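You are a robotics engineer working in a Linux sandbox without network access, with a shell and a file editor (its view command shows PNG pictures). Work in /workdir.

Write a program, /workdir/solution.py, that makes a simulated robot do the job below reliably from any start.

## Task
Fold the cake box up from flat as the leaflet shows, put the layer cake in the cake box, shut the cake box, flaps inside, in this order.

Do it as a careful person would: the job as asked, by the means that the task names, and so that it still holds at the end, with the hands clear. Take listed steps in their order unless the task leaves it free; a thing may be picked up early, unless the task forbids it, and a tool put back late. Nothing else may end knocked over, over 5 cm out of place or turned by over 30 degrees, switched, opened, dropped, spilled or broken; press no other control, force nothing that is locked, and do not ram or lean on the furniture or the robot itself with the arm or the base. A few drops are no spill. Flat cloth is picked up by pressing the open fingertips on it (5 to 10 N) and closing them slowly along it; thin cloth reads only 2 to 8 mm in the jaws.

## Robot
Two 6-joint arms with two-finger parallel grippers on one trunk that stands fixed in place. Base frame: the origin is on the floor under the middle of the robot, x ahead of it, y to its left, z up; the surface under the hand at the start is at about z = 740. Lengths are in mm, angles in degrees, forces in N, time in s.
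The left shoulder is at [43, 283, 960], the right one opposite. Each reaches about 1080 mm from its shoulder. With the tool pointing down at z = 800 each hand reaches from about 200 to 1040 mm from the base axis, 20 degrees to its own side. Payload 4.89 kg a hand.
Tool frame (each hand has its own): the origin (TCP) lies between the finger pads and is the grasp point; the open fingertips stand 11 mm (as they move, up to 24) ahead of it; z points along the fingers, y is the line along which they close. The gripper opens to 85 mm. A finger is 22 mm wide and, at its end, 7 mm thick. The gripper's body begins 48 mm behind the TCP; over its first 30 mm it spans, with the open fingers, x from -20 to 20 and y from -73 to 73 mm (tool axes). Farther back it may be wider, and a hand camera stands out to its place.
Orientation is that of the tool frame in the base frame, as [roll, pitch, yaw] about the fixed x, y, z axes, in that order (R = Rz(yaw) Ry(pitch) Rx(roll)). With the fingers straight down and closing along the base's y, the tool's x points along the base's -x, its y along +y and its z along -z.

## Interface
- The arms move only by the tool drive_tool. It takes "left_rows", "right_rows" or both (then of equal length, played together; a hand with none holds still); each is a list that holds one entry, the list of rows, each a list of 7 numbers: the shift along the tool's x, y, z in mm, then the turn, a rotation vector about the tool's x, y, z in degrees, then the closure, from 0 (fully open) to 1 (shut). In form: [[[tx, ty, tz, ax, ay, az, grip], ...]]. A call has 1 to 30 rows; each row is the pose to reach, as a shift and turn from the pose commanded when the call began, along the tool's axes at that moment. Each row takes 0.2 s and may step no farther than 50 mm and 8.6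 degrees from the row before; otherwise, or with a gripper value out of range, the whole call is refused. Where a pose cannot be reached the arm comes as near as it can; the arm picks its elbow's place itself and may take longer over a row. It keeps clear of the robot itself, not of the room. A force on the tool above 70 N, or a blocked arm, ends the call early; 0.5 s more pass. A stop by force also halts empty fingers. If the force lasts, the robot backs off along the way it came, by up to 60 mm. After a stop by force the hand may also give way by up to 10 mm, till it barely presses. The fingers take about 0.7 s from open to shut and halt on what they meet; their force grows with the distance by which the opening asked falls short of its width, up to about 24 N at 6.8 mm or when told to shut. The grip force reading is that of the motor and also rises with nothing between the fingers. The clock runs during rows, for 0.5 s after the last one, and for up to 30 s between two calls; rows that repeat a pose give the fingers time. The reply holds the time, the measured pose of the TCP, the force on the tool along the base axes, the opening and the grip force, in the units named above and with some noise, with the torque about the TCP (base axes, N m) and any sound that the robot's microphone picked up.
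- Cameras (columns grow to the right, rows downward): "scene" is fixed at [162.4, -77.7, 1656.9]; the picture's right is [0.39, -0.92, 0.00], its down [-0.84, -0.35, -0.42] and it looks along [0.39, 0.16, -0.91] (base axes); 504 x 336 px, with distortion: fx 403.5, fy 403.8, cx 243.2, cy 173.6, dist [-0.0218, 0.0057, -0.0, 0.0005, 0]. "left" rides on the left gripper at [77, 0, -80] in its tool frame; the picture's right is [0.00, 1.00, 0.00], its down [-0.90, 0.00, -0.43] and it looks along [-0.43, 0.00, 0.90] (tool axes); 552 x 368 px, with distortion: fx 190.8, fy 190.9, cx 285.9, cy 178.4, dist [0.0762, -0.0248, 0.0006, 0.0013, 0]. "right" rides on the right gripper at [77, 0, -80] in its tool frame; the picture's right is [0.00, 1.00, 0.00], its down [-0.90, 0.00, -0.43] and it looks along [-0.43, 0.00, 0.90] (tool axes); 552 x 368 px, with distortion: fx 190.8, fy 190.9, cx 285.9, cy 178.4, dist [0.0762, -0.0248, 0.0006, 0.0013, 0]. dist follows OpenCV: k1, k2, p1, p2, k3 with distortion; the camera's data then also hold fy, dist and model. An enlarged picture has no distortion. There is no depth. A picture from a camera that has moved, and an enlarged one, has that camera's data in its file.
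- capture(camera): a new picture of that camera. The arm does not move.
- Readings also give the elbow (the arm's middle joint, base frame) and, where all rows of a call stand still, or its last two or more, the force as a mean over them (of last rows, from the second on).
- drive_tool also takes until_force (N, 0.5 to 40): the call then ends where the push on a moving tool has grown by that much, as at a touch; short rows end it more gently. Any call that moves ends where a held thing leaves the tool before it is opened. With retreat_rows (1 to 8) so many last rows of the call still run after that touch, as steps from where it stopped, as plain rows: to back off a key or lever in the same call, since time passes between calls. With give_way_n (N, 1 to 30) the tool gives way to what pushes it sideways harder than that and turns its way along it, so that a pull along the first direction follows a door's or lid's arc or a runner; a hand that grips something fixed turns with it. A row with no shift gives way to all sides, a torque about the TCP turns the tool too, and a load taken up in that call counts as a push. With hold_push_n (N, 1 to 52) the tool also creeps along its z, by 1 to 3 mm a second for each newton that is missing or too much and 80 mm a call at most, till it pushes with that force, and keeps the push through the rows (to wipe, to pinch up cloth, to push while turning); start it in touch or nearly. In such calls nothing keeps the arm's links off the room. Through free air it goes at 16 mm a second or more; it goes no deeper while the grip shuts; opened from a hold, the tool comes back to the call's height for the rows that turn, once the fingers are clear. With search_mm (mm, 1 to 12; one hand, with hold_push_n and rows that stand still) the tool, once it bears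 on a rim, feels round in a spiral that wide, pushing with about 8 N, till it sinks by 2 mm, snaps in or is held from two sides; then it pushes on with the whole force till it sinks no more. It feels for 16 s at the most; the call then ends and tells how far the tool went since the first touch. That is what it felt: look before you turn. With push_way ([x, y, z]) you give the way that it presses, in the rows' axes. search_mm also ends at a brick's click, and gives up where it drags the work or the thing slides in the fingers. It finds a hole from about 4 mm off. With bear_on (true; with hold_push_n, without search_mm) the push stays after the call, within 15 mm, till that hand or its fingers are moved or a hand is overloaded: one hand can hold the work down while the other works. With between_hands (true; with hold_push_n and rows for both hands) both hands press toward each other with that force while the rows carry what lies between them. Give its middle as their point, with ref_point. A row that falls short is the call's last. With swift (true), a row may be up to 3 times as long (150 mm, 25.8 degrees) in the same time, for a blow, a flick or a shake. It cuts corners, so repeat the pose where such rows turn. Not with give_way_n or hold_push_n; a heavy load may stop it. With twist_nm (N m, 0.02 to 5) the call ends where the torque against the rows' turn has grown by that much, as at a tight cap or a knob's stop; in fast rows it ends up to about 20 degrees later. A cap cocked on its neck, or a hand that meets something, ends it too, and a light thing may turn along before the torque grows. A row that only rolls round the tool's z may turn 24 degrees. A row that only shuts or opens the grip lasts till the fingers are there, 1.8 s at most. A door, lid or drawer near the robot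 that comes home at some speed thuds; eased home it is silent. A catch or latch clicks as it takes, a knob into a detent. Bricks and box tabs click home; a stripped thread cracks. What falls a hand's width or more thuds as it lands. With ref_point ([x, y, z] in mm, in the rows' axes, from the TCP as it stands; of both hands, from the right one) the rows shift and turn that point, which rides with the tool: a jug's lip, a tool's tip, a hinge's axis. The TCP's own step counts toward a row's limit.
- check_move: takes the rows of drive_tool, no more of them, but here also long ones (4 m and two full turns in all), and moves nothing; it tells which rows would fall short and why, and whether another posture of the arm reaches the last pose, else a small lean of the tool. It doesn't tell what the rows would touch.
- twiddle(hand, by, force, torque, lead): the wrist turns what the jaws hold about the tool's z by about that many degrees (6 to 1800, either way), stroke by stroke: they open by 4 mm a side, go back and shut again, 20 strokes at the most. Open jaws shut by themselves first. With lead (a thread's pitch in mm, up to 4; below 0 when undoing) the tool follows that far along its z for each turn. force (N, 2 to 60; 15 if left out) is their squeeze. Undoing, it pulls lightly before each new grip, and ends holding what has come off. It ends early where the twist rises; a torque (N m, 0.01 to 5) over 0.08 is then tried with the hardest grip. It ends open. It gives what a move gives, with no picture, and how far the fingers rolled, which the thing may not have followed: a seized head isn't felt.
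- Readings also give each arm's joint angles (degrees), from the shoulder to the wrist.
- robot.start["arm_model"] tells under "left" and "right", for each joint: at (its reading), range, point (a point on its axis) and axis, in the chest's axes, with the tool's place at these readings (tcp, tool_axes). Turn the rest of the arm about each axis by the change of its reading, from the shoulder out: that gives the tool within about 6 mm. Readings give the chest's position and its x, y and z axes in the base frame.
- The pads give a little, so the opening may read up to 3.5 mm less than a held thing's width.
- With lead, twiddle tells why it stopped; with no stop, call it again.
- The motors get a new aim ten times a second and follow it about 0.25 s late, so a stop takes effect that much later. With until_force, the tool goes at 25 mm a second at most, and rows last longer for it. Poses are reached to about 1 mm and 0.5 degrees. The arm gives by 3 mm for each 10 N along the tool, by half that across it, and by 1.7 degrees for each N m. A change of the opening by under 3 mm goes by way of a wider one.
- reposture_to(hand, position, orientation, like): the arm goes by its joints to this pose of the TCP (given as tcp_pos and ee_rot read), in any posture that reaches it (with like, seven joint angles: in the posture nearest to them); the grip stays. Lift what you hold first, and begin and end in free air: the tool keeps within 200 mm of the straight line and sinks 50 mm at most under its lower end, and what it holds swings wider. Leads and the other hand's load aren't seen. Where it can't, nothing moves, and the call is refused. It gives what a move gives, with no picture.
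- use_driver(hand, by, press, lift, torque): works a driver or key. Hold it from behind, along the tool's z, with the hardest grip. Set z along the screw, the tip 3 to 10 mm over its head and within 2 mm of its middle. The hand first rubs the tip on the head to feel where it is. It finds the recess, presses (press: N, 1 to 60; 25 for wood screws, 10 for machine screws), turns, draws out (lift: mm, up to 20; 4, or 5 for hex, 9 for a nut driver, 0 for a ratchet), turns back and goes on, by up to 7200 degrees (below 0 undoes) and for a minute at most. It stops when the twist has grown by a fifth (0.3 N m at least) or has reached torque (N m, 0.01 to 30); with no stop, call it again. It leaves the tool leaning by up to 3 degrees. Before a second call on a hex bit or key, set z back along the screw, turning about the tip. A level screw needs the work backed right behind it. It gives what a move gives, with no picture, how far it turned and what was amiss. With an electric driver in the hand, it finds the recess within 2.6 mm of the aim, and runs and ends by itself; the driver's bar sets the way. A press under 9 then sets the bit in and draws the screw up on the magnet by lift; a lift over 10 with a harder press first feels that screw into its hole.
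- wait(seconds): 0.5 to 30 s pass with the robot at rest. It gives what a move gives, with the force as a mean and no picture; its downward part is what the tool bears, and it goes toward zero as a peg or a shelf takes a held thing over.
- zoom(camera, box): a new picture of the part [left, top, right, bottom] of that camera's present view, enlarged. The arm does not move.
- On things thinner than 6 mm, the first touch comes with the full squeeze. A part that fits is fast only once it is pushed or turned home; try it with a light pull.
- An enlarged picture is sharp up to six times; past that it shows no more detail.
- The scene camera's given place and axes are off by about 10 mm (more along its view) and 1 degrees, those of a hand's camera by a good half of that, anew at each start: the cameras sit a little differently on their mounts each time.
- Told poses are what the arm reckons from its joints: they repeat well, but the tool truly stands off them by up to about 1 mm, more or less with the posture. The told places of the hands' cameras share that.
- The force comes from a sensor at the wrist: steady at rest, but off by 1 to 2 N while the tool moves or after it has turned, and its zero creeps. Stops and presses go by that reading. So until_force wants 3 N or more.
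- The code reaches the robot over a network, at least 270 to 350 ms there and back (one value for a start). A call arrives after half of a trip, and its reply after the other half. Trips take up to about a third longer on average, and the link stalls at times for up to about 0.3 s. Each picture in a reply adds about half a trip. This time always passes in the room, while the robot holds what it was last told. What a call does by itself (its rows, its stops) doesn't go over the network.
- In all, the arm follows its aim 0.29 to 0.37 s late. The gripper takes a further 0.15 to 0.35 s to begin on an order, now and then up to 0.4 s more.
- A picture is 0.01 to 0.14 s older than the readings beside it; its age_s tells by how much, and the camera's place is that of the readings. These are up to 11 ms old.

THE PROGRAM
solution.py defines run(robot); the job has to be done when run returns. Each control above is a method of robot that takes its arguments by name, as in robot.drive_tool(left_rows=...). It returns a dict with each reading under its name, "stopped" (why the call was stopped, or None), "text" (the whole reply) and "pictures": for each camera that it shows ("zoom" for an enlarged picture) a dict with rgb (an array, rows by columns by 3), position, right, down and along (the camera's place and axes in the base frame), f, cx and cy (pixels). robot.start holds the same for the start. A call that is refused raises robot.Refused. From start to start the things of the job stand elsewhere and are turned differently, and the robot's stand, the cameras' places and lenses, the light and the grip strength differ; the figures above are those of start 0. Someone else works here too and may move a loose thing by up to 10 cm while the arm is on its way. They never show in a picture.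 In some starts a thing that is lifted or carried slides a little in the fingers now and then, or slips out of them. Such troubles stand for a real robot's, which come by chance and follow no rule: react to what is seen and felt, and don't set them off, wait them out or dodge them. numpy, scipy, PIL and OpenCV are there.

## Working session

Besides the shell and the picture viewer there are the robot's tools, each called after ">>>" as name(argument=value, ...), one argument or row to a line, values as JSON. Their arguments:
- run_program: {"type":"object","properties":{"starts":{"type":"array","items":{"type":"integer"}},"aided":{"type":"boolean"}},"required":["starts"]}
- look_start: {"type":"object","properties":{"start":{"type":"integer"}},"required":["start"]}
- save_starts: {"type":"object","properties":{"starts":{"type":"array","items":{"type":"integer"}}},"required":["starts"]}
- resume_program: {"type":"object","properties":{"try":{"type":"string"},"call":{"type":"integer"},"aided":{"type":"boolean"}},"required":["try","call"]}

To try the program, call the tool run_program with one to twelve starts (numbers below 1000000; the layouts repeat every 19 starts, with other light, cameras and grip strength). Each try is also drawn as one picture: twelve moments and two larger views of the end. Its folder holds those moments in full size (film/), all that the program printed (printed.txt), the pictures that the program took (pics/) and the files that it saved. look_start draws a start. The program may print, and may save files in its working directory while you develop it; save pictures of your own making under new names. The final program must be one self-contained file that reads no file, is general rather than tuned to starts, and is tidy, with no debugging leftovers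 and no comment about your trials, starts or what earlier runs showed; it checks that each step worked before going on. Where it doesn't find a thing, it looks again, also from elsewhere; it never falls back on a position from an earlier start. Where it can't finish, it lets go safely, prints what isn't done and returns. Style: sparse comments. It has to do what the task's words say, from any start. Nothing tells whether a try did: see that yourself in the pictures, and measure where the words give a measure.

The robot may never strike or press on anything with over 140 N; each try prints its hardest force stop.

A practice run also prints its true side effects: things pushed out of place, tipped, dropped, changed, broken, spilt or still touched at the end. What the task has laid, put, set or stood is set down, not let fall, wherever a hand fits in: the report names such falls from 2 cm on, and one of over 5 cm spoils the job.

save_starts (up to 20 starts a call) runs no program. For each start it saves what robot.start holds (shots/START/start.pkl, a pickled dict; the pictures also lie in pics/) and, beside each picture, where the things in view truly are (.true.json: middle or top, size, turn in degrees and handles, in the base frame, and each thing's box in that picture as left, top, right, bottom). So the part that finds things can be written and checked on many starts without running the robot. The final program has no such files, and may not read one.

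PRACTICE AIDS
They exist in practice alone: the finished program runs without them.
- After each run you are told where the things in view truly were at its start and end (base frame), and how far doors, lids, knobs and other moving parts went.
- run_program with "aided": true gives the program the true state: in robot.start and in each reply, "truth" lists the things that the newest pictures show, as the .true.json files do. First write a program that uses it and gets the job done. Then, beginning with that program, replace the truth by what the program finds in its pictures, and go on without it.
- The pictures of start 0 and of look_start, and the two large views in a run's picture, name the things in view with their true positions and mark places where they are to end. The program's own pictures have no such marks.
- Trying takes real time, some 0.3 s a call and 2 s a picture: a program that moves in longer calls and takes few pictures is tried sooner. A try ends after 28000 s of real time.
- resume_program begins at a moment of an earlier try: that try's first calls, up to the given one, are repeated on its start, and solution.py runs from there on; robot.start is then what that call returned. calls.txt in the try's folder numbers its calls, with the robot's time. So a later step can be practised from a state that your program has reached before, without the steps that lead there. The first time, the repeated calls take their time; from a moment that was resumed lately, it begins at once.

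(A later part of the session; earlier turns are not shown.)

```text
truly, at the start (base frame, mm): cake box middle [496.0, 174.0, 741.0], turned 7.0 degrees; layer cake middle [481.0, -179.0, 767.0], turned -3.0 degrees; cake box inside top [496.0, 175.0, 742.0], turned 7.0 degrees; cake box right lid wing middle [581.0, 325.0, 741.0], turned to 0.0 degrees (shut 90.0, open 0.0); box leaflet middle [765.0, 216.0, 873.0], turned -98.0 degrees; cake box lid middle [480.0, 310.0, 741.0], turned to 0.0 degrees (shut 90.0, open 0.0); cake box lid flap middle [472.0, 373.0, 741.0], turned to 0.0 degrees (shut 90.0, open 0.0); cake box back wall middle [488.0, 244.0, 741.0], turned to 0.0 degrees (shut 90.0, open 0.0); cake box right side middle [607.0, 187.0, 741.0], turned to -0.0 degrees (shut 90.0, open 0.0); cake board middle [481.0, -179.0, 746.0], turned -7.0 degrees; cake box left lid wing middle [377.0, 301.0, 741.0], turned to 0.0 degrees (shut 90.0, open 0.0); cake box right front ear middle [616.0, 114.0, 741.0], turned to -0.0 degrees (shut 90.0, open 0.0); cake box front wall middle [505.0, 104.0, 741.0], turned to -0.0 degrees (shut 90.0, open 0.0); cake box left side middle [385.0, 160.0, 741.0], turned to -0.0 degrees (shut 90.0, open 0.0); cake box wall top middle [508.0, 80.0, 741.0], turned to -0.0 degrees (shut 90.0, open 0.0); cake box inner wall middle [510.0, 58.0, 741.0], turned to -0.0 degrees (shut 90.0, open 0.0)
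truly, at the end (base frame, mm): cake box inside top [456.0, 78.0, 742.0], turned 93.0 degrees; cake box lid middle [449.0, 78.0, 785.0], turned to 92.9 degrees (shut 90.0, open 0.0); cake box right lid wing middle [447.0, 166.0, 771.0], turned to 87.2 degrees (shut 90.0, open 0.0); cake box left lid wing middle [457.0, -10.0, 770.0], turned to 87.2 degrees (shut 90.0, open 0.0); cake box right side middle [452.0, 169.0, 762.0], turned to 89.0 degrees (shut 90.0, open 0.0); cake box left side middle [462.0, -13.0, 762.0], turned to 89.0 degrees (shut 90.0, open 0.0); cake box wall top middle [504.0, 81.0, 783.0], turned to 85.4 degrees (shut 90.0, open 0.0); cake box back wall middle [405.0, 75.0, 762.0], turned to 83.6 degrees (shut 90.0, open 0.0); cake box inner wall middle [501.0, 80.0, 763.0], turned to 93.6 degrees (shut 90.0, open 0.0); cake box front wall middle [507.0, 81.0, 762.0], turned to 89.3 degrees (shut 90.0, open 0.0); cake board middle [481.0, -179.0, 746.0], turned -7.0 degrees; box leaflet middle [765.0, 216.0, 873.0], turned -98.0 degrees
truly, parts that move: cake box right lid wing turns from 90 (shut) to 0 (open) degrees: 0 at the start, 0 to 98 on the way, 87.2 at the end; cake box lid turns from 90 (shut) to 0 (open) degrees: 0 at the start, 0 to 122.1 on the way, 92.9 at the end; cake box lid flap turns from 90 (shut) to 0 (open) degrees: 0 at the start, -4.1 to 141.9 on the way, 85.4 at the end; cake box back wall turns from 90 (shut) to 0 (open) degrees: 0 at the start, -1.7 to 90.5 on the way, 83.6 at the end; cake box right side turns from 90 (shut) to 0 (open) degrees: -0 at the start, -0 to 156.2 on the way, 89 at the end; cake box left lid wing turns from 90 (shut) to 0 (open) degrees: 0 at the start, 0 to 99.7 on the way, 87.2 at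 the end; cake box right front ear turns from 90 (shut) to 0 (open) degrees: -0 at the start, -47.7 to 143.2 on the way, 89.5 at the end; cake box front wall turns from 90 (shut) to 0 (open) degrees: -0 at the start, -0.1 to 90.6 on the way, 89.3 at the end
The box is folded up and shut, with the cake in it.

start 54: the program ran to its end; ended at 538 s after 282 calls; force stops 0; side effects: none; picture: runs/058_start54/film.png
truly, at the start (base frame, mm): cake box middle [429.0, 234.0, 741.0], turned -116.0 degrees; layer cake middle [580.0, -223.0, 767.0], turned 87.0 degrees; cake box inside top [430.0, 234.0, 742.0], turned -116.0 degrees; cake board middle [580.0, -223.0, 746.0], turned 83.0 degrees; cake box left side middle [478.0, 336.0, 741.0], turned to -0.0 degrees (shut 90.0, open 0.0); cake box left lid wing middle [600.0, 266.0, 741.0], turned to 0.0 degrees (shut 90.0, open 0.0); cake box right lid wing middle [511.0, 81.0, 741.0], turned to 0.0 degrees (shut 90.0, open 0.0); box leaflet middle [759.0, 113.0, 873.0], turned -90.0 degrees; cake box left front ear middle [411.0, 367.0, 741.0], turned to -0.0 degrees (shut 90.0, open 0.0); cake box lid flap middle [610.0, 148.0, 741.0], turned to 0.0 degrees (shut 90.0, open 0.0); cake box back wall middle [493.0, 204.0, 741.0], turned to 0.0 degrees (shut 90.0, open 0.0); cake box lid middle [553.0, 175.0, 741.0], turned to 0.0 degrees (shut 90.0, open 0.0); cake box front wall middle [365.0, 265.0, 741.0], turned to -0.0 degrees (shut 90.0, open 0.0); cake box wall top middle [344.0, 275.0, 741.0], turned to -0.0 degrees (shut 90.0, open 0.0); cake box inner wall middle [324.0, 285.0, 741.0], turned to -0.0 degrees (shut 90.0, open 0.0); cake box right side middle [381.0, 133.0,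 741.0], turned to -0.0 degrees (shut 90.0, open 0.0)
truly, at the end (base frame, mm): cake box inside top [491.0, 88.0, 742.0], turned 114.0 degrees; cake box lid middle [487.0, 86.0, 783.0], turned to 92.0 degrees (shut 90.0, open 0.0); cake box left lid wing middle [525.0, 7.0, 768.0], turned to 87.3 degrees (shut 90.0, open 0.0); cake box right lid wing middle [454.0, 168.0, 768.0], turned to 87.3 degrees (shut 90.0, open 0.0); cake box left side middle [529.0, 5.0, 762.0], turned to 89.0 degrees (shut 90.0, open 0.0); cake box right side middle [455.0, 172.0, 762.0], turned to 89.0 degrees (shut 90.0, open 0.0); cake box wall top middle [535.0, 108.0, 783.0], turned to 85.7 degrees (shut 90.0, open 0.0); cake box back wall middle [446.0, 68.0, 762.0], turned to 87.4 degrees (shut 90.0, open 0.0); cake box inner wall middle [533.0, 106.0, 763.0], turned to 93.3 degrees (shut 90.0, open 0.0); cake box front wall middle [537.0, 108.0, 762.0], turned to 89.3 degrees (shut 90.0, open 0.0); box leaflet middle [759.0, 113.0, 873.0], turned -90.0 degrees; cake board middle [580.0, -223.0, 746.0], turned 83.0 degrees
truly, parts that move: cake box left side turns from 90 (shut) to 0 (open) degrees: -0 at the start, -0 to 156.3 on the way, 89 at the end; cake box left lid wing turns from 90 (shut) to 0 (open) degrees: 0 at the start, 0 to 100.6 on the way, 87.3 at the end; cake box right lid wing turns from 90 (shut) to 0 (open) degrees: 0 at the start, 0 to 98 on the way, 87.3 at the end; cake box left front ear turns from 90 (shut) to 0 (open) degrees: -0 at the start, -47.2 to 145.7 on the way, 89.5 at the end; cake box lid flap turns from 90 (shut) to 0 (open) degrees: 0 at the start, 0 to 141.2 on the way, 87.6 at the end; cake box back wall turns from 90 (shut) to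 0 (open) degrees: 0 at the start, -1.6 to 90.5 on the way, 87.4 at the end; cake box lid turns from 90 (shut) to 0 (open) degrees: 0 at the start, 0 to 121.3 on the way, 92 at the end; cake box front wall turns from 90 (shut) to 0 (open) degrees: -0 at the start, -0.1 to 90.6 on the way, 89.3 at the end
The box is folded up and shut, with the cake in it.

start 55: the program ran to its end; ended at 558 s after 285 calls; force stops 0; side effects: none; picture: runs/058_start55/film.png
truly, at the start (base frame, mm): cake box middle [468.0, 142.0, 741.0], turned 78.0 degrees; layer cake middle [568.0, -209.0, 767.0], turned 155.0 degrees; cake box inside top [467.0, 143.0, 742.0], turned 78.0 degrees; cake board middle [568.0, -209.0, 746.0], turned 151.0 degrees; cake box right front ear middle [564.0, 236.0, 741.0], turned to -0.0 degrees (shut 90.0, open 0.0); box leaflet middle [726.0, 146.0, 873.0], turned -88.0 degrees; cake box right side middle [492.0, 252.0, 741.0], turned to -0.0 degrees (shut 90.0, open 0.0); cake box left front ear middle [517.0, 17.0, 741.0], turned to -0.0 degrees (shut 90.0, open 0.0); cake box left side middle [444.0, 33.0, 741.0], turned to -0.0 degrees (shut 90.0, open 0.0); cake box wall top middle [560.0, 122.0, 741.0], turned to -0.0 degrees (shut 90.0, open 0.0); cake box front wall middle [537.0, 127.0, 741.0], turned to -0.0 degrees (shut 90.0, open 0.0); cake box inner wall middle [582.0, 117.0, 741.0], turned to -0.0 degrees (shut 90.0, open 0.0); cake box right lid wing middle [353.0, 273.0, 741.0], turned to 0.0 degrees (shut 90.0, open 0.0); cake box back wall middle [399.0, 158.0, 741.0], turned to 0.0 degrees (shut 90.0, open 0.0); cake box left lid wing middle [309.0, 72.0, 741.0], turned to 0.0 degrees (shut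 90.0, open 0.0); cake box lid middle [333.0, 172.0, 741.0], turned to 0.0 degrees (shut 90.0, open 0.0)
truly, at the end (base frame, mm): cake box inside top [452.0, 74.0, 742.0], turned 110.0 degrees; cake box lid middle [450.0, 73.0, 783.0], turned to 91.0 degrees (shut 90.0, open 0.0); cake box right lid wing middle [421.0, 157.0, 768.0], turned to 87.4 degrees (shut 90.0, open 0.0); cake box left lid wing middle [483.0, -9.0, 768.0], turned to 87.4 degrees (shut 90.0, open 0.0); cake box right side middle [422.0, 160.0, 762.0], turned to 89.4 degrees (shut 90.0, open 0.0); cake box left side middle [485.0, -11.0, 762.0], turned to 89.4 degrees (shut 90.0, open 0.0); cake box wall top middle [498.0, 91.0, 783.0], turned to 92.7 degrees (shut 90.0, open 0.0); cake box back wall middle [407.0, 57.0, 762.0], turned to 89.2 degrees (shut 90.0, open 0.0); cake box inner wall middle [495.0, 90.0, 762.0], turned to 86.3 degrees (shut 90.0, open 0.0); cake box front wall middle [500.0, 92.0, 762.0], turned to 89.3 degrees (shut 90.0, open 0.0); cake board middle [568.0, -209.0, 746.0], turned 151.0 degrees; box leaflet middle [726.0, 146.0, 873.0], turned -88.0 degrees
truly, parts that move: cake box right front ear turns from 90 (shut) to 0 (open) degrees: -0 at the start, -45.9 to 145.1 on the way, 89.6 at the end; cake box right side turns from 90 (shut) to 0 (open) degrees: -0 at the start, -0.1 to 155.7 on the way, 89.4 at the end; cake box left front ear turns from 90 (shut) to 0 (open) degrees: -0 at the start, -48.8 to 142.7 on the way, 89.6 at the end; cake box left side turns from 90 (shut) to 0 (open) degrees: -0 at the start, -0 to 156.6 on the way, 89.4 at the end; cake box wall top turns from 90 (shut) to 0 (open) degrees: -0 at the start, -0.1 to 94.8 on the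 way, 92.7 at the end; cake box front wall turns from 90 (shut) to 0 (open) degrees: -0 at the start, -0.2 to 90.6 on the way, 89.3 at the end; cake box inner wall turns from 90 (shut) to 0 (open) degrees: -0 at the start, -0 to 147.1 on the way, 86.3 at the end; cake box right lid wing turns from 90 (shut) to 0 (open) degrees: 0 at the start, 0 to 97.5 on the way, 87.4 at the end
The box is folded up and shut, with the cake in it.

start 34: the program ran to its end; ended at 551 s after 287 calls; force stops 0; side effects: none; picture: runs/058_start34/film.png
truly, at the start (base frame, mm): cake box middle [801.0, 126.0, 741.0], turned -23.0 degrees; layer cake middle [673.0, -142.0, 767.0], turned -156.0 degrees; cake box inside top [802.0, 127.0, 742.0], turned -23.0 degrees; cake board middle [673.0, -142.0, 746.0], turned -160.0 degrees; cake box left side middle [698.0, 169.0, 741.0], turned to -0.0 degrees (shut 90.0, open 0.0); cake box left lid wing middle [760.0, 295.0, 741.0], turned to 0.0 degrees (shut 90.0, open 0.0); cake box left front ear middle [670.0, 100.0, 741.0], turned to -0.0 degrees (shut 90.0, open 0.0); cake box inner wall middle [756.0, 17.0, 741.0], turned to -0.0 degrees (shut 90.0, open 0.0); cake box wall top middle [765.0, 39.0, 741.0], turned to -0.0 degrees (shut 90.0, open 0.0); cake box back wall middle [828.0, 191.0, 741.0], turned to 0.0 degrees (shut 90.0, open 0.0); cake box lid middle [854.0, 253.0, 741.0], turned to 0.0 degrees (shut 90.0, open 0.0); cake box front wall middle [774.0, 60.0, 741.0], turned to -0.0 degrees (shut 90.0, open 0.0); cake box right front ear middle [876.0, 14.0, 741.0], turned to -0.0 degrees (shut 90.0, open 0.0); cake box lid flap middle [878.0, 311.0, 741.0], turned to 0.0 degrees (shut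 90.0, open 0.0); cake box right side middle [905.0, 82.0, 741.0], turned to -0.0 degrees (shut 90.0, open 0.0)
truly, at the end (base frame, mm): cake box inside top [715.0, 122.0, 742.0], turned 108.0 degrees; cake box lid middle [709.0, 120.0, 786.0], turned to 91.6 degrees (shut 90.0, open 0.0); cake box left lid wing middle [741.0, 37.0, 771.0], turned to 87.2 degrees (shut 90.0, open 0.0); cake box right lid wing middle [685.0, 205.0, 771.0], turned to 87.2 degrees (shut 90.0, open 0.0); cake box left side middle [745.0, 36.0, 762.0], turned to 89.0 degrees (shut 90.0, open 0.0); cake box right side middle [687.0, 209.0, 762.0], turned to 89.0 degrees (shut 90.0, open 0.0); cake box wall top middle [762.0, 137.0, 783.0], turned to 85.3 degrees (shut 90.0, open 0.0); cake box back wall middle [667.0, 106.0, 762.0], turned to 84.4 degrees (shut 90.0, open 0.0); cake box inner wall middle [759.0, 136.0, 763.0], turned to 93.7 degrees (shut 90.0, open 0.0); cake box front wall middle [764.0, 138.0, 762.0], turned to 89.3 degrees (shut 90.0, open 0.0); cake board middle [673.0, -142.0, 746.0], turned -160.0 degrees
truly, parts that move: cake box left side turns from 90 (shut) to 0 (open) degrees: -0 at the start, -0 to 154.9 on the way, 89 at the end; cake box left lid wing turns from 90 (shut) to 0 (open) degrees: 0 at the start, -0.1 to 102.3 on the way, 87.2 at the end; cake box left front ear turns from 90 (shut) to 0 (open) degrees: -0 at the start, -42.7 to 143.3 on the way, 89.5 at the end; cake box inner wall turns from 90 (shut) to 0 (open) degrees: -0 at the start, -0 to 147.5 on the way, 93.7 at the end; cake box wall top turns from 90 (shut) to 0 (open) degrees: -0 at the start, -0 to 87.5 on the way, 85.3 at the end; cake box back wall turns from 90 (shut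) to 0 (open) degrees: 0 at the start, -1.8 to 90.6 on the way, 84.4 at the end; cake box lid turns from 90 (shut) to 0 (open) degrees: 0 at the start, -0.2 to 119.9 on the way, 91.6 at the end; cake box front wall turns from 90 (shut) to 0 (open) degrees: -0 at the start, -0.1 to 90.8 on the way, 89.3 at the end
The box is folded up and shut, with the cake in it.

start 6: the program ran to its end; ended at 576 s after 292 calls; force stops 0; side effects: none; picture: runs/058_start6/film.png
truly, at the start (base frame, mm): cake box middle [451.0, 128.0, 741.0], turned -10.0 degrees; layer cake middle [477.0, -171.0, 767.0], turned -24.0 degrees; cake box inside top [452.0, 129.0, 742.0], turned -10.0 degrees; cake board middle [477.0, -171.0, 746.0], turned -28.0 degrees; cake box lid middle [476.0, 264.0, 741.0], turned to 0.0 degrees (shut 90.0, open 0.0); cake box back wall middle [464.0, 198.0, 741.0], turned to 0.0 degrees (shut 90.0, open 0.0); cake box right lid wing middle [577.0, 248.0, 741.0], turned to 0.0 degrees (shut 90.0, open 0.0); cake box lid flap middle [487.0, 326.0, 741.0], turned to 0.0 degrees (shut 90.0, open 0.0); box leaflet middle [754.0, 38.0, 873.0], turned -103.0 degrees; cake box right side middle [562.0, 108.0, 741.0], turned to -0.0 degrees (shut 90.0, open 0.0); cake box left lid wing middle [375.0, 285.0, 741.0], turned to 0.0 degrees (shut 90.0, open 0.0); cake box right front ear middle [548.0, 35.0, 741.0], turned to -0.0 degrees (shut 90.0, open 0.0); cake box left side middle [341.0, 148.0, 741.0], turned to -0.0 degrees (shut 90.0, open 0.0); cake box front wall middle [439.0, 59.0, 741.0], turned to -0.0 degrees (shut 90.0, open 0.0); cake box wall top middle [435.0, 36.0, 741.0], turned to -0.0 degrees (shut 90.0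, open 0.0); cake box inner wall middle [431.0, 13.0, 741.0], turned to -0.0 degrees (shut 90.0, open 0.0)
truly, at the end (base frame, mm): cake box inside top [532.0, 270.0, 742.0], turned 92.0 degrees; cake box lid middle [527.0, 270.0, 783.0], turned to 91.9 degrees (shut 90.0, open 0.0); cake box right lid wing middle [526.0, 358.0, 768.0], turned to 87.3 degrees (shut 90.0, open 0.0); cake box left lid wing middle [534.0, 182.0, 768.0], turned to 87.3 degrees (shut 90.0, open 0.0); cake box right side middle [529.0, 361.0, 762.0], turned to 88.9 degrees (shut 90.0, open 0.0); cake box left side middle [537.0, 179.0, 762.0], turned to 88.9 degrees (shut 90.0, open 0.0); cake box wall top middle [580.0, 272.0, 783.0], turned to 85.1 degrees (shut 90.0, open 0.0); cake box back wall middle [482.0, 268.0, 762.0], turned to 87.4 degrees (shut 90.0, open 0.0); cake box inner wall middle [577.0, 272.0, 763.0], turned to 93.9 degrees (shut 90.0, open 0.0); cake box front wall middle [583.0, 272.0, 762.0], turned to 89.3 degrees (shut 90.0, open 0.0); box leaflet middle [754.0, 38.0, 873.0], turned -103.0 degrees
truly, parts that move: cake box lid turns from 90 (shut) to 0 (open) degrees: 0 at the start, -0.2 to 121.7 on the way, 91.9 at the end; cake box back wall turns from 90 (shut) to 0 (open) degrees: 0 at the start, -2.5 to 90.9 on the way, 87.4 at the end; cake box right lid wing turns from 90 (shut) to 0 (open) degrees: 0 at the start, 0 to 97.8 on the way, 87.3 at the end; cake box lid flap turns from 90 (shut) to 0 (open) degrees: 0 at the start, 0 to 140.1 on the way, 87.7 at the end; cake box right side turns from 90 (shut) to 0 (open) degrees: -0 at the start, -0 to 156 on the way, 88.9 at the end; cake box left lid wing turns from 90 (shut) to 0 (open) degrees: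 0 at the start, 0 to 102.2 on the way, 87.3 at the end; cake box right front ear turns from 90 (shut) to 0 (open) degrees: -0 at the start, -47 to 146.5 on the way, 89.5 at the end; cake box left side turns from 90 (shut) to 0 (open) degrees: -0 at the start, -0 to 155.3 on the way, 88.9 at the end
The box is folded up and shut, with the cake in it.

start 4: the program ran to its end; ended at 542 s after 285 calls; force stops 0; side effects: none; picture: runs/058_start4/film.png
truly, at the start (base frame, mm): cake box middle [503.0, 224.0, 741.0], turned -149.0 degrees; layer cake middle [541.0, -186.0, 767.0], turned 53.0 degrees; cake box inside top [504.0, 223.0, 742.0], turned -149.0 degrees; cake board middle [541.0, -186.0, 746.0], turned 49.0 degrees; cake box left front ear middle [560.0, 346.0, 741.0], turned to -0.0 degrees (shut 90.0, open 0.0); box leaflet middle [802.0, 284.0, 873.0], turned -88.0 degrees; cake box left side middle [599.0, 282.0, 741.0], turned to -0.0 degrees (shut 90.0, open 0.0); cake box right lid wing middle [488.0, 51.0, 741.0], turned to 0.0 degrees (shut 90.0, open 0.0); cake box inner wall middle [442.0, 324.0, 741.0], turned to -0.0 degrees (shut 90.0, open 0.0); cake box lid flap middle [607.0, 53.0, 741.0], turned to 0.0 degrees (shut 90.0, open 0.0); cake box wall top middle [454.0, 305.0, 741.0], turned to -0.0 degrees (shut 90.0, open 0.0); cake box front wall middle [466.0, 285.0, 741.0], turned to -0.0 degrees (shut 90.0, open 0.0); cake box lid middle [574.0, 107.0, 741.0], turned to 0.0 degrees (shut 90.0, open 0.0); cake box back wall middle [540.0, 164.0, 741.0], turned to 0.0 degrees (shut 90.0, open 0.0); cake box left lid wing middle [664.0, 157.0, 741.0], turned to 0.0 degrees (shut 90.0, open 0.0); cake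 box right front ear middle [369.0, 230.0, 741.0], turned to -0.0 degrees (shut 90.0, open 0.0)
truly, at the end (base frame, mm): cake box inside top [533.0, 94.0, 742.0], turned 117.0 degrees; cake box lid middle [530.0, 92.0, 784.0], turned to 90.5 degrees (shut 90.0, open 0.0); cake box left lid wing middle [572.0, 15.0, 769.0], turned to 87.2 degrees (shut 90.0, open 0.0); cake box right lid wing middle [493.0, 173.0, 769.0], turned to 87.2 degrees (shut 90.0, open 0.0); cake box left side middle [575.0, 13.0, 762.0], turned to 89.0 degrees (shut 90.0, open 0.0); cake box right side middle [493.0, 176.0, 762.0], turned to 89.0 degrees (shut 90.0, open 0.0); cake box wall top middle [577.0, 116.0, 783.0], turned to 86.3 degrees (shut 90.0, open 0.0); cake box back wall middle [489.0, 72.0, 762.0], turned to 88.0 degrees (shut 90.0, open 0.0); cake box inner wall middle [574.0, 115.0, 763.0], turned to 92.7 degrees (shut 90.0, open 0.0); cake box front wall middle [579.0, 117.0, 762.0], turned to 89.3 degrees (shut 90.0, open 0.0); cake board middle [541.0, -186.0, 746.0], turned 49.0 degrees; box leaflet middle [802.0, 284.0, 873.0], turned -88.0 degrees
truly, parts that move: cake box left front ear turns from 90 (shut) to 0 (open) degrees: -0 at the start, -43.8 to 145.1 on the way, 89.5 at the end; cake box left side turns from 90 (shut) to 0 (open) degrees: -0 at the start, -0 to 155.4 on the way, 89 at the end; cake box right lid wing turns from 90 (shut) to 0 (open) degrees: 0 at the start, 0 to 98.1 on the way, 87.2 at the end; cake box inner wall turns from 90 (shut) to 0 (open) degrees: -0 at the start, -0 to 148.1 on the way, 92.7 at the end; cake box lid flap turns from 90 (shut) to 0 (open) degrees: 0 at the start, -0.1 to 140.4 on the way, 89.2 at the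 end; cake box wall top turns from 90 (shut) to 0 (open) degrees: -0 at the start, -0 to 88.5 on the way, 86.3 at the end; cake box front wall turns from 90 (shut) to 0 (open) degrees: -0 at the start, -0.1 to 90.6 on the way, 89.3 at the end; cake box lid turns from 90 (shut) to 0 (open) degrees: 0 at the start, -0.1 to 121.1 on the way, 90.5 at the end
The box is folded up and shut, with the cake in it.

start 1: the program ran to its end; ended at 598 s after 301 calls; force stops 0; side effects: none; picture: runs/058_start1/film.png
truly, at the start (base frame, mm): cake box middle [358.0, 244.0, 741.0], turned -68.0 degrees; layer cake middle [419.0, -29.0, 767.0], turned 81.0 degrees; cake box inside top [359.0, 244.0, 742.0], turned -68.0 degrees; cake box left lid wing middle [448.0, 392.0, 741.0], turned to 0.0 degrees (shut 90.0, open 0.0); cake box lid flap middle [543.0, 321.0, 741.0], turned to 0.0 degrees (shut 90.0, open 0.0); cake box lid middle [485.0, 296.0, 741.0], turned to 0.0 degrees (shut 90.0, open 0.0); box leaflet middle [719.0, 265.0, 873.0], turned -78.0 degrees; cake box back wall middle [423.0, 271.0, 741.0], turned to 0.0 degrees (shut 90.0, open 0.0); cake board middle [419.0, -29.0, 746.0], turned 77.0 degrees; cake box left side middle [315.0, 348.0, 741.0], turned to -0.0 degrees (shut 90.0, open 0.0); cake box right lid wing middle [527.0, 203.0, 741.0], turned to 0.0 degrees (shut 90.0, open 0.0); cake box left front ear middle [247.0, 319.0, 741.0], turned to -0.0 degrees (shut 90.0, open 0.0); cake box right side middle [400.0, 140.0, 741.0], turned to -0.0 degrees (shut 90.0, open 0.0); cake box front wall middle [292.0, 217.0, 741.0], turned to -0.0 degrees (shut 90.0, open 0.0); cake box right front ear middle [332.0, 112.0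, 741.0], turned to -0.0 degrees (shut 90.0, open 0.0); cake box wall top middle [271.0, 208.0, 741.0], turned to -0.0 degrees (shut 90.0, open 0.0)
truly, at the end (base frame, mm): cake box inside top [478.0, 181.0, 742.0], turned 82.0 degrees; cake box lid middle [475.0, 181.0, 784.0], turned to 90.0 degrees (shut 90.0, open 0.0); cake box left lid wing middle [466.0, 93.0, 769.0], turned to 87.3 degrees (shut 90.0, open 0.0); cake box right lid wing middle [490.0, 268.0, 769.0], turned to 87.4 degrees (shut 90.0, open 0.0); cake box left side middle [467.0, 90.0, 762.0], turned to 89.0 degrees (shut 90.0, open 0.0); cake box right side middle [492.0, 271.0, 762.0], turned to 89.7 degrees (shut 90.0, open 0.0); cake box wall top middle [527.0, 174.0, 783.0], turned to 87.0 degrees (shut 90.0, open 0.0); cake box back wall middle [430.0, 187.0, 762.0], turned to 89.0 degrees (shut 90.0, open 0.0); cake box inner wall middle [524.0, 175.0, 763.0], turned to 92.1 degrees (shut 90.0, open 0.0); cake box front wall middle [529.0, 174.0, 762.0], turned to 89.3 degrees (shut 90.0, open 0.0); cake board middle [419.0, -29.0, 746.0], turned 77.0 degrees; box leaflet middle [719.0, 265.0, 873.0], turned -78.0 degrees
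truly, parts that move: cake box left lid wing turns from 90 (shut) to 0 (open) degrees: 0 at the start, 0 to 103.7 on the way, 87.3 at the end; cake box lid flap turns from 90 (shut) to 0 (open) degrees: 0 at the start, 0 to 140.8 on the way, 89.9 at the end; cake box lid turns from 90 (shut) to 0 (open) degrees: 0 at the start, 0 to 120.2 on the way, 90 at the end; cake box back wall turns from 90 (shut) to 0 (open) degrees: 0 at the start, -0.4 to 90.5 on the way, 89 at the end; cake box left side turns from 90 (shut) to 0 (open) degrees: -0 at the start, -0 to 156.3 on the way, 89 at the end; cake box right lid wing turns from 90 (shut) to 0 (open) degrees: 0 at the start, 0 to 96.2 on the way, 87.4 at the end; cake box left front ear turns from 90 (shut) to 0 (open) degrees: -0 at the start, -48.2 to 142.9 on the way, 89.5 at the end; cake box right side turns from 90 (shut) to 0 (open) degrees: -0 at the start, -0 to 155.1 on the way, 89.7 at the end
The box is folded up and shut, with the cake in it.

start 38: the program ran to its end; ended at 556 s after 289 calls; force stops 0; side effects: none; picture: runs/058_start38/film.png
truly, at the start (base frame, mm): cake box middle [437.0, 150.0, 741.0], turned -40.0 degrees; layer cake middle [497.0, -134.0, 767.0], turned -42.0 degrees; cake box inside top [437.0, 151.0, 742.0], turned -40.0 degrees; cake board middle [497.0, -134.0, 746.0], turned -46.0 degrees; cake box lid flap middle [566.0, 304.0, 741.0], turned to 0.0 degrees (shut 90.0, open 0.0); box leaflet middle [782.0, 163.0, 873.0], turned -97.0 degrees; cake box right front ear middle [474.0, 22.0, 741.0], turned to -0.0 degrees (shut 90.0, open 0.0); cake box lid middle [525.0, 256.0, 741.0], turned to 0.0 degrees (shut 90.0, open 0.0);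 cake box right side middle [522.0, 78.0, 741.0], turned to -0.0 degrees (shut 90.0, open 0.0); cake box right lid wing middle [606.0, 192.0, 741.0], turned to 0.0 degrees (shut 90.0, open 0.0); cake box left lid wing middle [449.0, 324.0, 741.0], turned to 0.0 degrees (shut 90.0, open 0.0); cake box back wall middle [482.0, 204.0, 741.0], turned to 0.0 degrees (shut 90.0, open 0.0); cake box inner wall middle [361.0, 61.0, 741.0], turned to -0.0 degrees (shut 90.0, open 0.0); cake box wall top middle [376.0, 78.0, 741.0], turned to -0.0 degrees (shut 90.0, open 0.0); cake box front wall middle [391.0, 96.0, 741.0], turned to -0.0 degrees (shut 90.0, open 0.0)
truly, at the end (base frame, mm): cake box inside top [501.0, 136.0, 742.0], turned 106.0 degrees; cake box lid middle [498.0, 136.0, 783.0], turned to 90.7 degrees (shut 90.0, open 0.0); cake box right lid wing middle [477.0, 221.0, 768.0], turned to 87.3 degrees (shut 90.0, open 0.0); cake box left lid wing middle [525.0, 52.0, 768.0], turned to 87.3 degrees (shut 90.0, open 0.0); cake box right side middle [477.0, 225.0, 762.0], turned to 89.0 degrees (shut 90.0, open 0.0); cake box left side middle [527.0, 49.0, 762.0], turned to 89.0 degrees (shut 90.0, open 0.0); cake box wall top middle [548.0, 150.0, 783.0], turned to 87.2 degrees (shut 90.0, open 0.0); cake box back wall middle [454.0, 123.0, 762.0], turned to 89.2 degrees (shut 90.0, open 0.0); cake box inner wall middle [545.0, 149.0, 763.0], turned to 91.8 degrees (shut 90.0, open 0.0); cake box front wall middle [550.0, 150.0, 762.0], turned to 89.3 degrees (shut 90.0, open 0.0); cake board middle [497.0, -134.0, 746.0], turned -46.0 degrees; box leaflet middle [782.0, 163.0, 873.0], turned -97.0 degrees
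truly, parts that move: cake box lid flap turns from 90 (shut) to 0 (open) degrees: 0 at the start, 0 to 141.3 on the way, 89.3 at the end; cake box right front ear turns from 90 (shut) to 0 (open) degrees: -0 at the start, -38.7 to 143.1 on the way, 89.5 at the end; cake box lid turns from 90 (shut) to 0 (open) degrees: 0 at the start, 0 to 121.5 on the way, 90.7 at the end; cake box right side turns from 90 (shut) to 0 (open) degrees: -0 at the start, -0 to 154 on the way, 89 at the end; cake box right lid wing turns from 90 (shut) to 0 (open) degrees: 0 at the start, 0 to 100.3 on the way, 87.3 at the end; cake box left lid wing turns from 90 (shut) to 0 (open) degrees: 0 at the start, 0 to 96.8 on the way, 87.3 at the end; cake box back wall turns from 90 (shut) to 0 (open) degrees: 0 at the start, -0.5 to 90.4 on the way, 89.2 at the end; cake box inner wall turns from 90 (shut) to 0 (open) degrees: -0 at the start, -0 to 146.1 on the way, 91.8 at the end
The box is folded up and shut, with the cake in it.

start 40: the program ran to its end; ended at 564 s after 285 calls; force stops 0; side effects: none; picture: runs/058_start40/film.png
truly, at the start (base frame, mm): cake box middle [461.0, 197.0, 741.0], turned -32.0 degrees; layer cake middle [469.0, -185.0, 767.0], turned -112.0 degrees; cake box inside top [461.0, 198.0, 742.0], turned -32.0 degrees; cake box lid flap middle [566.0, 368.0, 741.0], turned to 0.0 degrees (shut 90.0, open 0.0); cake board middle [469.0, -185.0, 746.0], turned -116.0 degrees; box leaflet middle [752.0, 175.0, 873.0], turned -88.0 degrees; cake box right lid wing middle [622.0, 263.0, 741.0], turned to 0.0 degrees (shut 90.0, open 0.0); cake box lid middle [533.0, 315.0, 741.0], turned to 0.0 degrees (shut 90.0, open 0.0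); cake box left lid wing middle [447.0, 371.0, 741.0], turned to 0.0 degrees (shut 90.0, open 0.0); cake box back wall middle [498.0, 258.0, 741.0], turned to 0.0 degrees (shut 90.0, open 0.0); cake box right front ear middle [517.0, 76.0, 741.0], turned to -0.0 degrees (shut 90.0, open 0.0); cake box right side middle [556.0, 139.0, 741.0], turned to -0.0 degrees (shut 90.0, open 0.0)
truly, at the end (base frame, mm): cake box inside top [480.0, 96.0, 742.0], turned 116.0 degrees; cake box lid middle [477.0, 94.0, 783.0], turned to 91.5 degrees (shut 90.0, open 0.0); cake box right lid wing middle [441.0, 175.0, 768.0], turned to 87.3 degrees (shut 90.0, open 0.0); cake box left lid wing middle [518.0, 16.0, 768.0], turned to 87.3 degrees (shut 90.0, open 0.0); cake box right side middle [442.0, 179.0, 762.0], turned to 89.0 degrees (shut 90.0, open 0.0); cake box left side middle [521.0, 14.0, 762.0], turned to 89.0 degrees (shut 90.0, open 0.0); cake box wall top middle [524.0, 117.0, 783.0], turned to 88.0 degrees (shut 90.0, open 0.0); cake box back wall middle [436.0, 75.0, 762.0], turned to 88.2 degrees (shut 90.0, open 0.0); cake box inner wall middle [522.0, 116.0, 762.0], turned to 91.0 degrees (shut 90.0, open 0.0); cake box front wall middle [526.0, 118.0, 762.0], turned to 89.3 degrees (shut 90.0, open 0.0); cake board middle [469.0, -185.0, 746.0], turned -116.0 degrees; box leaflet middle [752.0, 175.0, 873.0], turned -88.0 degrees
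truly, parts that move: cake box lid flap turns from 90 (shut) to 0 (open) degrees: 0 at the start, 0 to 141.7 on the way, 88.3 at the end; cake box right lid wing turns from 90 (shut) to 0 (open) degrees: 0 at the start, 0 to 96.8 on the way, 87.3 at the end; cake box lid turns from 90 (shut) to 0 (open) degrees: 0 at the start, 0 to 119.5 on the way, 91.5 at the end; cake box left lid wing turns from 90 (shut) to 0 (open) degrees: 0 at the start, 0 to 100.3 on the way, 87.3 at the end; cake box back wall turns from 90 (shut) to 0 (open) degrees: 0 at the start, -0.3 to 90.8 on the way, 88.2 at the end; cake box right front ear turns from 90 (shut) to 0 (open) degrees: -0 at the start, -41.8 to 143.7 on the way, 89.5 at the end; cake box right side turns from 90 (shut) to 0 (open) degrees: -0 at the start, -0 to 154.8 on the way, 89 at the end; cake box left side turns from 90 (shut) to 0 (open) degrees: -0 at the start, -0 to 156.5 on the way, 89 at the end
The box is folded up and shut, with the cake in it.
```

```bash
cd /workdir; for s in 47 48 51 52 54 55 34 6 4 1 38 40; do f=runs/058_start$s/log.txt; echo "$s: clicks $(grep -c click $f) | $(grep -E '^[a-z_]+ \[' $f | awk '{print $1}' | uniq -c | awk '{printf "%s%s ", $2, ($1>1? "x"$1:"")}' | sed 's/fold_//g; s/crease_//g') | $(grep 'before wait' $f | sed 's/.*front/front/')| $(grep '^end' $f | sed 's/.*back/back/')"; done; grep -h 'PRINT\|FAILED' runs/058_start*/log.txt | sort | uniq -c | cut -c1-220; sed -n '/^crease_wing/,/^crease_flap/p' runs/058_start47/log.txt | cut -c1-900
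```

```text
47: clicks 1 | side slide side earx2 hook_inner raise_front lock_front slide wingx3 flap put_cake lid stand_back tuck_lid push_home  | front=89 ridge=93 inner=86 back=90 lid=90 w+=87 w-=87 flap=90| back=90 lid=90 w+=87 w-=87 flap=90
48: clicks 1 | side slide side earx2 hook_inner raise_front lock_front wingx2 flap put_cake lid stand_back tuck_lid push_home  | front=89 ridge=93 inner=86 back=90 lid=90 w+=87 w-=87 flap=90| back=90 lid=90 w+=87 w-=87 flap=90
51: clicks 1 | side slide side earx2 hook_inner raise_front slide lock_front slide wingx2 flap put_cake lid stand_back tuck_lid push_home  | front=89 ridge=85 inner=94 back=90 lid=92 w+=87 w-=87 flap=88| back=90 lid=92 w+=87 w-=87 flap=88
52: clicks 1 | side slide side earx2 hook_inner raise_front lock_front wingx2 flap put_cake lid stand_back tuck_lid push_home  | front=89 ridge=85 inner=94 back=84 lid=93 w+=87 w-=87 flap=85| back=84 lid=93 w+=87 w-=87 flap=85
54: clicks 1 | side slide side earx2 hook_inner raise_front lock_front wingx2 flap put_cake lid stand_back tuck_lid push_home  | front=89 ridge=86 inner=93 back=87 lid=92 w+=87 w-=87 flap=88| back=87 lid=92 w+=87 w-=87 flap=88
55: clicks 1 | side slide side earx2 hook_inner raise_front lock_front wingx2 flap put_cake lid stand_back tuck_lid push_home  | front=89 ridge=93 inner=86 back=89 lid=91 w+=87 w-=87 flap=89| back=89 lid=91 w+=87 w-=87 flap=89
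34: clicks 1 | side slide side earx2 hook_inner raise_front lock_front wingx2 flap put_cake lid stand_back tuck_lid push_home  | front=89 ridge=85 inner=94 back=84 lid=92 w+=87 w-=87 flap=87| back=84 lid=92 w+=87 w-=87 flap=87
6: clicks 1 | side slide side earx2 hook_inner raise_front lock_front wingx2 flap put_cake lid stand_back tuck_lid push_home  | front=89 ridge=85 inner=94 back=87 lid=92 w+=87 w-=87 flap=88| back=87 lid=92 w+=87 w-=87 flap=88
4: clicks 1 | side slide side earx2 hook_inner raise_front lock_front wingx2 flap put_cake lid stand_back tuck_lid push_home  | front=89 ridge=86 inner=93 back=88 lid=90 w+=87 w-=87 flap=89| back=88 lid=90 w+=87 w-=87 flap=89
1: clicks 1 | side slide side earx2 hook_inner raise_front lock_front slide wingx2 flap put_cake lid stand_back tuck_lid push_home  | front=89 ridge=87 inner=92 back=89 lid=90 w+=87 w-=87 flap=90| back=89 lid=90 w+=87 w-=87 flap=90
38: clicks 1 | side slide side earx2 hook_inner raise_front lock_front wingx2 flap put_cake lid stand_back tuck_lid push_home  | front=89 ridge=87 inner=92 back=89 lid=91 w+=87 w-=87 flap=89| back=89 lid=91 w+=87 w-=87 flap=89
40: clicks 1 | side slide side earx2 hook_inner raise_front lock_front wingx2 flap put_cake lid stand_back tuck_lid push_home  | front=89 ridge=88 inner=91 back=88 lid=92 w+=87 w-=87 flap=88| back=88 lid=92 w+=87 w-=87 flap=88
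      1     catch FAILED #177 stopped in row 5 (left hand): the force on the tool passed its limit at 70 N (the readings are from after the stop); the commanded pose is now the measured one share 0.99 err[0.5 -0.0 0.1] w
     12 PRINT The box is folded up and shut, with the cake in it.
      1 PRINT creasing the lid's wings: stopped in row 5 (left hand): the force on the tool passed its limit at 70 N (the readings are from after the stop); the commanded pose is now the measured one
crease_wing [1] #167
    glance lr err[0.5 -0.0 0.1] d0.3 sh0.99 n443
      #177 stop: stopped in row 5 (left hand): the force on the tool passed its limit at 70 N (the readings are from after the  || time_s: 323.1 left_tcp_pos: [272.0, 139.8, 763.9] left_ee_rot: [-179.9, -0.1, 106.3] left_force: [1.2, -0.2, -0.4] left_ft_torque: [0.0, 0.18, -0.04] left_grip_width: 0.0 left_gripper_force: 20.6 left_joint angles: [30.5, 12.5, 0.0, 147.6, 160.0, 90.0, -43.2] left_elbow: [135.9, 366.9, 1374.9] right_tcp_pos: [356.9, -11.6, 766.8] right_ee_rot: [-179.4, 19.9, -73.5] right_force: [-0.8, -0.2, 3.5] right_ft_torque: [0.01, -0.13, -0.07] right_grip_width: 29.2 right_gripper_force: 0.0 right_joint angles: [28.9, 25.1, 0.0, 131.3, 161.5, 70.8, -76.6] right_elbow: [214.9, -327.1, 1345.0] left joints allow a turn about the tool's z of: [130.0, -210.0] chest position: [0.0, -0.0, 960.0] chest axes: [[
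    catch FAILED #177 stopped in row 5 (left hand): the force on the tool passed its limit at 70 N (the readings are from after the stop); the commanded pose is now the measured one share 0.99 err[0.5 -0.0 0.1] was err[0.7 -0.3 0.3] s+=90 s-=90 e+=90 e-=90 front=89 ridge=93 inner=86 w-=1
PRINT creasing the lid's wings: stopped in row 5 (left hand): the force on the tool passed its limit at 70 N (the readings are from after the stop); the commanded pose is now the measured one
  look #181 t328 [453.4 50.2 106.2] err[0.1 -0.5 0.2] sh0.99 w+=1/0
crease_wing [1] #181
    glance lr err[0.3 -0.4 0.2] d0.2 sh0.99 n439
    catch off 0.2 d -3.0 z -0.8 at 0.3 in 46 f[9.1 0.2 5.4]
  look #198 t357 [453.5 49.9 106.3] err[-0.2 -0.4 0.3] sh0.99 w+=47/44
crease_wing [-1] #198
    glance lr err[-0.2 -0.4 0.3] d0.1 sh0.97 n466
    catch off 0.6 d -2.2 z 0.1 at 0.2 in 118 f[-8.2 0.7 2.5]
  look #214 t383 [453.4 50.3 106.4] err[0.2 -0.5 0.4] sh0.97 w+=46/44 w-=49/44
crease_flap [] #214
```

```bash
cd /workdir; for s in 47 48 51 52 54 55 34 6 4 1 38 40; do f=runs/058_start$s/log.txt; echo "$s $(sed -n '/^lock_front/,/^crease_wing/p' $f | grep 'go left' | head -4 | sed -E 's/.*go left (w[0-9.]+).* l(\[[^]]*\]).*front=([0-9]+).*/\1 \2 f\3/' | tr '\n' '|')"; done; sed -n '/^stand_back/,$p' runs/058_start52/log.txt | cut -c1-170
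```

```text
47 w54.0 [0.5 0.4 0.1] f36|w26.8 [-0.1 0.2 4.7] f63|w26.8 [1.0 -0.0 -0.7] f88|w8.8 [-1.5 4.0 2.9] f90|
48 w54.3 [0.7 1.2 0.4] f35|w26.8 [-0.8 -1.5 4.0] f61|w27.9 [-0.0 -1.0 0.6] f86|w7.5 [-3.0 7.1 2.3] f91|
51 w54.5 [-0.7 0.5 -0.6] f37|w26.5 [-0.6 -1.2 2.8] f67|w27.6 [-0.2 -1.7 1.4] f89|w6.9 [7.6 2.8 2.6] f91|
52 w54.8 [-0.3 0.5 1.3] f36|w26.5 [-0.8 -1.2 2.1] f64|w27.9 [-0.7 -1.4 0.3] f87|w9.7 [3.6 2.8 5.6] f90|
54 w54.1 [0.1 0.4 0.0] f36|w26.5 [-0.1 -1.5 2.0] f64|w25.2 [0.2 -1.2 0.3] f90|w6.8 [0.6 0.1 7.9] f91|
55 w54.4 [1.0 -0.2 2.7] f24|w26.4 [2.2 -0.5 2.4] f70|w27.6 [-0.3 -0.3 -1.3] f89|w10.0 [-0.7 2.8 9.4] f90|
34 w53.9 [-0.9 0.6 -1.1] f36|w26.4 [1.1 -1.1 2.6] f66|w27.3 [-0.4 -4.9 0.2] f91|w16.5 [2.0 7.7 13.8] f90|
6 w54.4 [1.9 0.9 1.0] f36|w25.9 [-0.8 -2.3 2.4] f65|w27.1 [-0.8 -1.4 1.6] f89|w6.8 [-2.4 -2.0 5.5] f91|
4 w54.1 [-0.1 -0.3 -0.2] f37|w26.4 [-1.7 -3.2 2.2] f65|w27.1 [-0.9 -2.1 2.2] f90|w10.6 [2.3 2.8 12.2] f90|
1 w54.3 [-0.3 0.3 1.3] f35|w26.2 [-1.1 -1.2 2.0] f63|w27.7 [0.4 -1.3 0.3] f87|w6.5 [1.0 7.5 2.8] f91|
38 w54.5 [-0.6 0.2 1.6] f36|w26.8 [1.9 -1.6 4.9] f64|w27.6 [1.3 -2.0 0.9] f89|w10.4 [-2.3 1.4 9.3] f90|
40 w54.4 [0.6 0.1 0.9] f36|w26.0 [1.1 -1.2 4.6] f64|w27.3 [0.9 -1.1 1.5] f88|w8.4 [-3.0 1.0 -0.9] f90|
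stand_back [] #243
    glance lr err[0.3 0.4 -0.1] d0.7 sh0.99 n284
    go r[3.8 -0.9 -1.7] err[0.9 0.7 -0.0] back=26 lid=40 w+=33 w-=34 flap=74
    go r[-1.2 1.0 0.3] err[0.9 0.7 -0.0] back=89 lid=49 w+=33 w-=34 flap=74
    go r[-0.3 -0.6 -0.6] err[0.9 0.7 -0.0] back=43 lid=47 w+=33 w-=34 flap=74
  look #255 t456 [453.9 76.2 91.9] err[0.2 0.1 -0.1] sh0.95 ridge=92/86 inner=87/93 w+=32/33 w-=33/34 flap=73/74 back=58/43 lid=27/47
tuck_lid [] #255
    glance lr err[-0.7 1.4 -0.0] d1.6 sh0.90 n498
    guide [57.7 27.2 62.0 62.0 0.6 -27.7] l[0.1 0.8 3.2] r[3.3 -1.0 -1.3] err[0.2 0.1 -0.1] back=43 lid=47 w+=33 w-=34 flap=74
    guide [66.5 33.5 68.0 62.0 0.6] l[0.1 0.4 -1.6] r[0.0 0.3 0.0] err[0.2 0.1 -0.1] back=54 lid=51 w+=36 w-=36 flap=74
    guide [66.5 33.5 68.0 41.0] l[0.8 0.7 -0.8] r[-2.1 -0.2 -0.3] err[-0.7 1.1 -0.1] back=53 lid=54 w+=98 w-=99 flap=74
    guide [52.0 95.0 47.5 41.0] l[0.9 -0.1 2.1] r[-1.5 -0.3 0.0] err[-0.8 0.1 -0.1] back=34 lid=108 w+=98 w-=100 flap=74
    guide [52.0 95.0 47.5 57.0] l[-1.0 0.1 -1.0] r[-0.1 -0.3 0.5] err[-1.8 0.2 -0.1] back=41 lid=104 w+=87 w-=87 flap=74
    guide [52.0 118.0 48.0 58.0] l[-0.0 -0.2 0.2] r[-0.4 0.2 0.4] err[-1.8 0.2 -0.1] back=46 lid=120 w+=87 w-=87 flap=74
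    guide [52.0 118.0 48.0 58.0 1.0 -15.0] l[-0.1 0.8 -1.7] r[-0.0 -0.3 -0.1] err[-1.8 0.2 -0.1] back=46 lid=118 w+=87 w-=87 flap=74
  look #269 t481 [453.3 78.5 92.1] err[0.5 0.7 0.1] sh0.96 ridge=92/86 inner=87/94 w+=88/87 w-=88/87 flap=73/74 back=46/46 lid=117/118
push_home [] #269
    glance lr err[0.1 0.1 0.1] d0.7 sh0.97 n403
    go right tip[-3.3 59.7 32.1] l[-0.8 -1.5 0.2] r[-0.7 1.9 -0.4] err[0.7 3.7 -0.9] back=86 lid=93 w+=87 w-=87 flap=86
    go right tip[-2.9 58.4 32.2] l[-0.3 -1.4 0.2] r[0.5 2.5 -0.2] err[0.7 4.7 -0.9] back=88 lid=92 w+=87 w-=87 flap=88
    go right tip[-2.9 56.8 32.5] l[0.0 -1.4 -0.2] r[0.4 2.6 -0.5] err[0.7 4.7 -0.9] back=90 lid=90 w+=87 w-=87 flap=90
    go right tip[-3.0 56.0 32.4] l[-0.5 -2.3 -0.3] r[0.0 3.6 -0.1] err[0.7 4.7 -0.9] back=90 lid=90 w+=87 w-=87 flap=91
    go right tip[-2.9 55.2 32.3] l[0.0 -4.6 -0.9] r[-0.2 5.4 0.7] err[-0.2 5.7 -0.9] back=90 lid=90 w+=87 w-=87 flap=91
    go right tip[-3.0 54.0 32.4] l[0.4 -5.9 -0.5] r[-0.3 7.2 1.4] err[-0.2 6.7 -0.9] back=90 lid=90 w+=87 w-=87 flap=91
    go right tip[-2.6 78.5 31.6] l[-0.8 -0.3 0.6] r[-0.2 -0.3 -0.6] err[0.7 3.7 -0.9] back=89 lid=90 w+=87 w-=87 flap=90
    go left tip[-3.6 -27.4 51.9] l[-0.9 0.0 -0.5] r[-0.2 -0.2 -0.4] err[0.7 3.7 -0.9] back=87 lid=92 w+=87 w-=87 flap=88
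  look #286 t538 [456.3 77.9 93.0] err[-0.0 0.7 -0.0] sh0.97 ridge=92/85 inner=87/94 w+=88/87 w-=88/87 flap=86/85 back=83/84 lid=99/93
PRINT The box is folded up and shut, with the cake in it.
before wait s+=89 s-=89 e+=90 e-=90 front=89 ridge=85 inner=94 back=84 lid=93 w+=87 w-=87 flap=85
end #289 t562 s+=89 s-=89 e+=90 e-=90 front=89 ridge=85 inner=94 back=84 lid=93 w+=87 w-=87 flap=85
```

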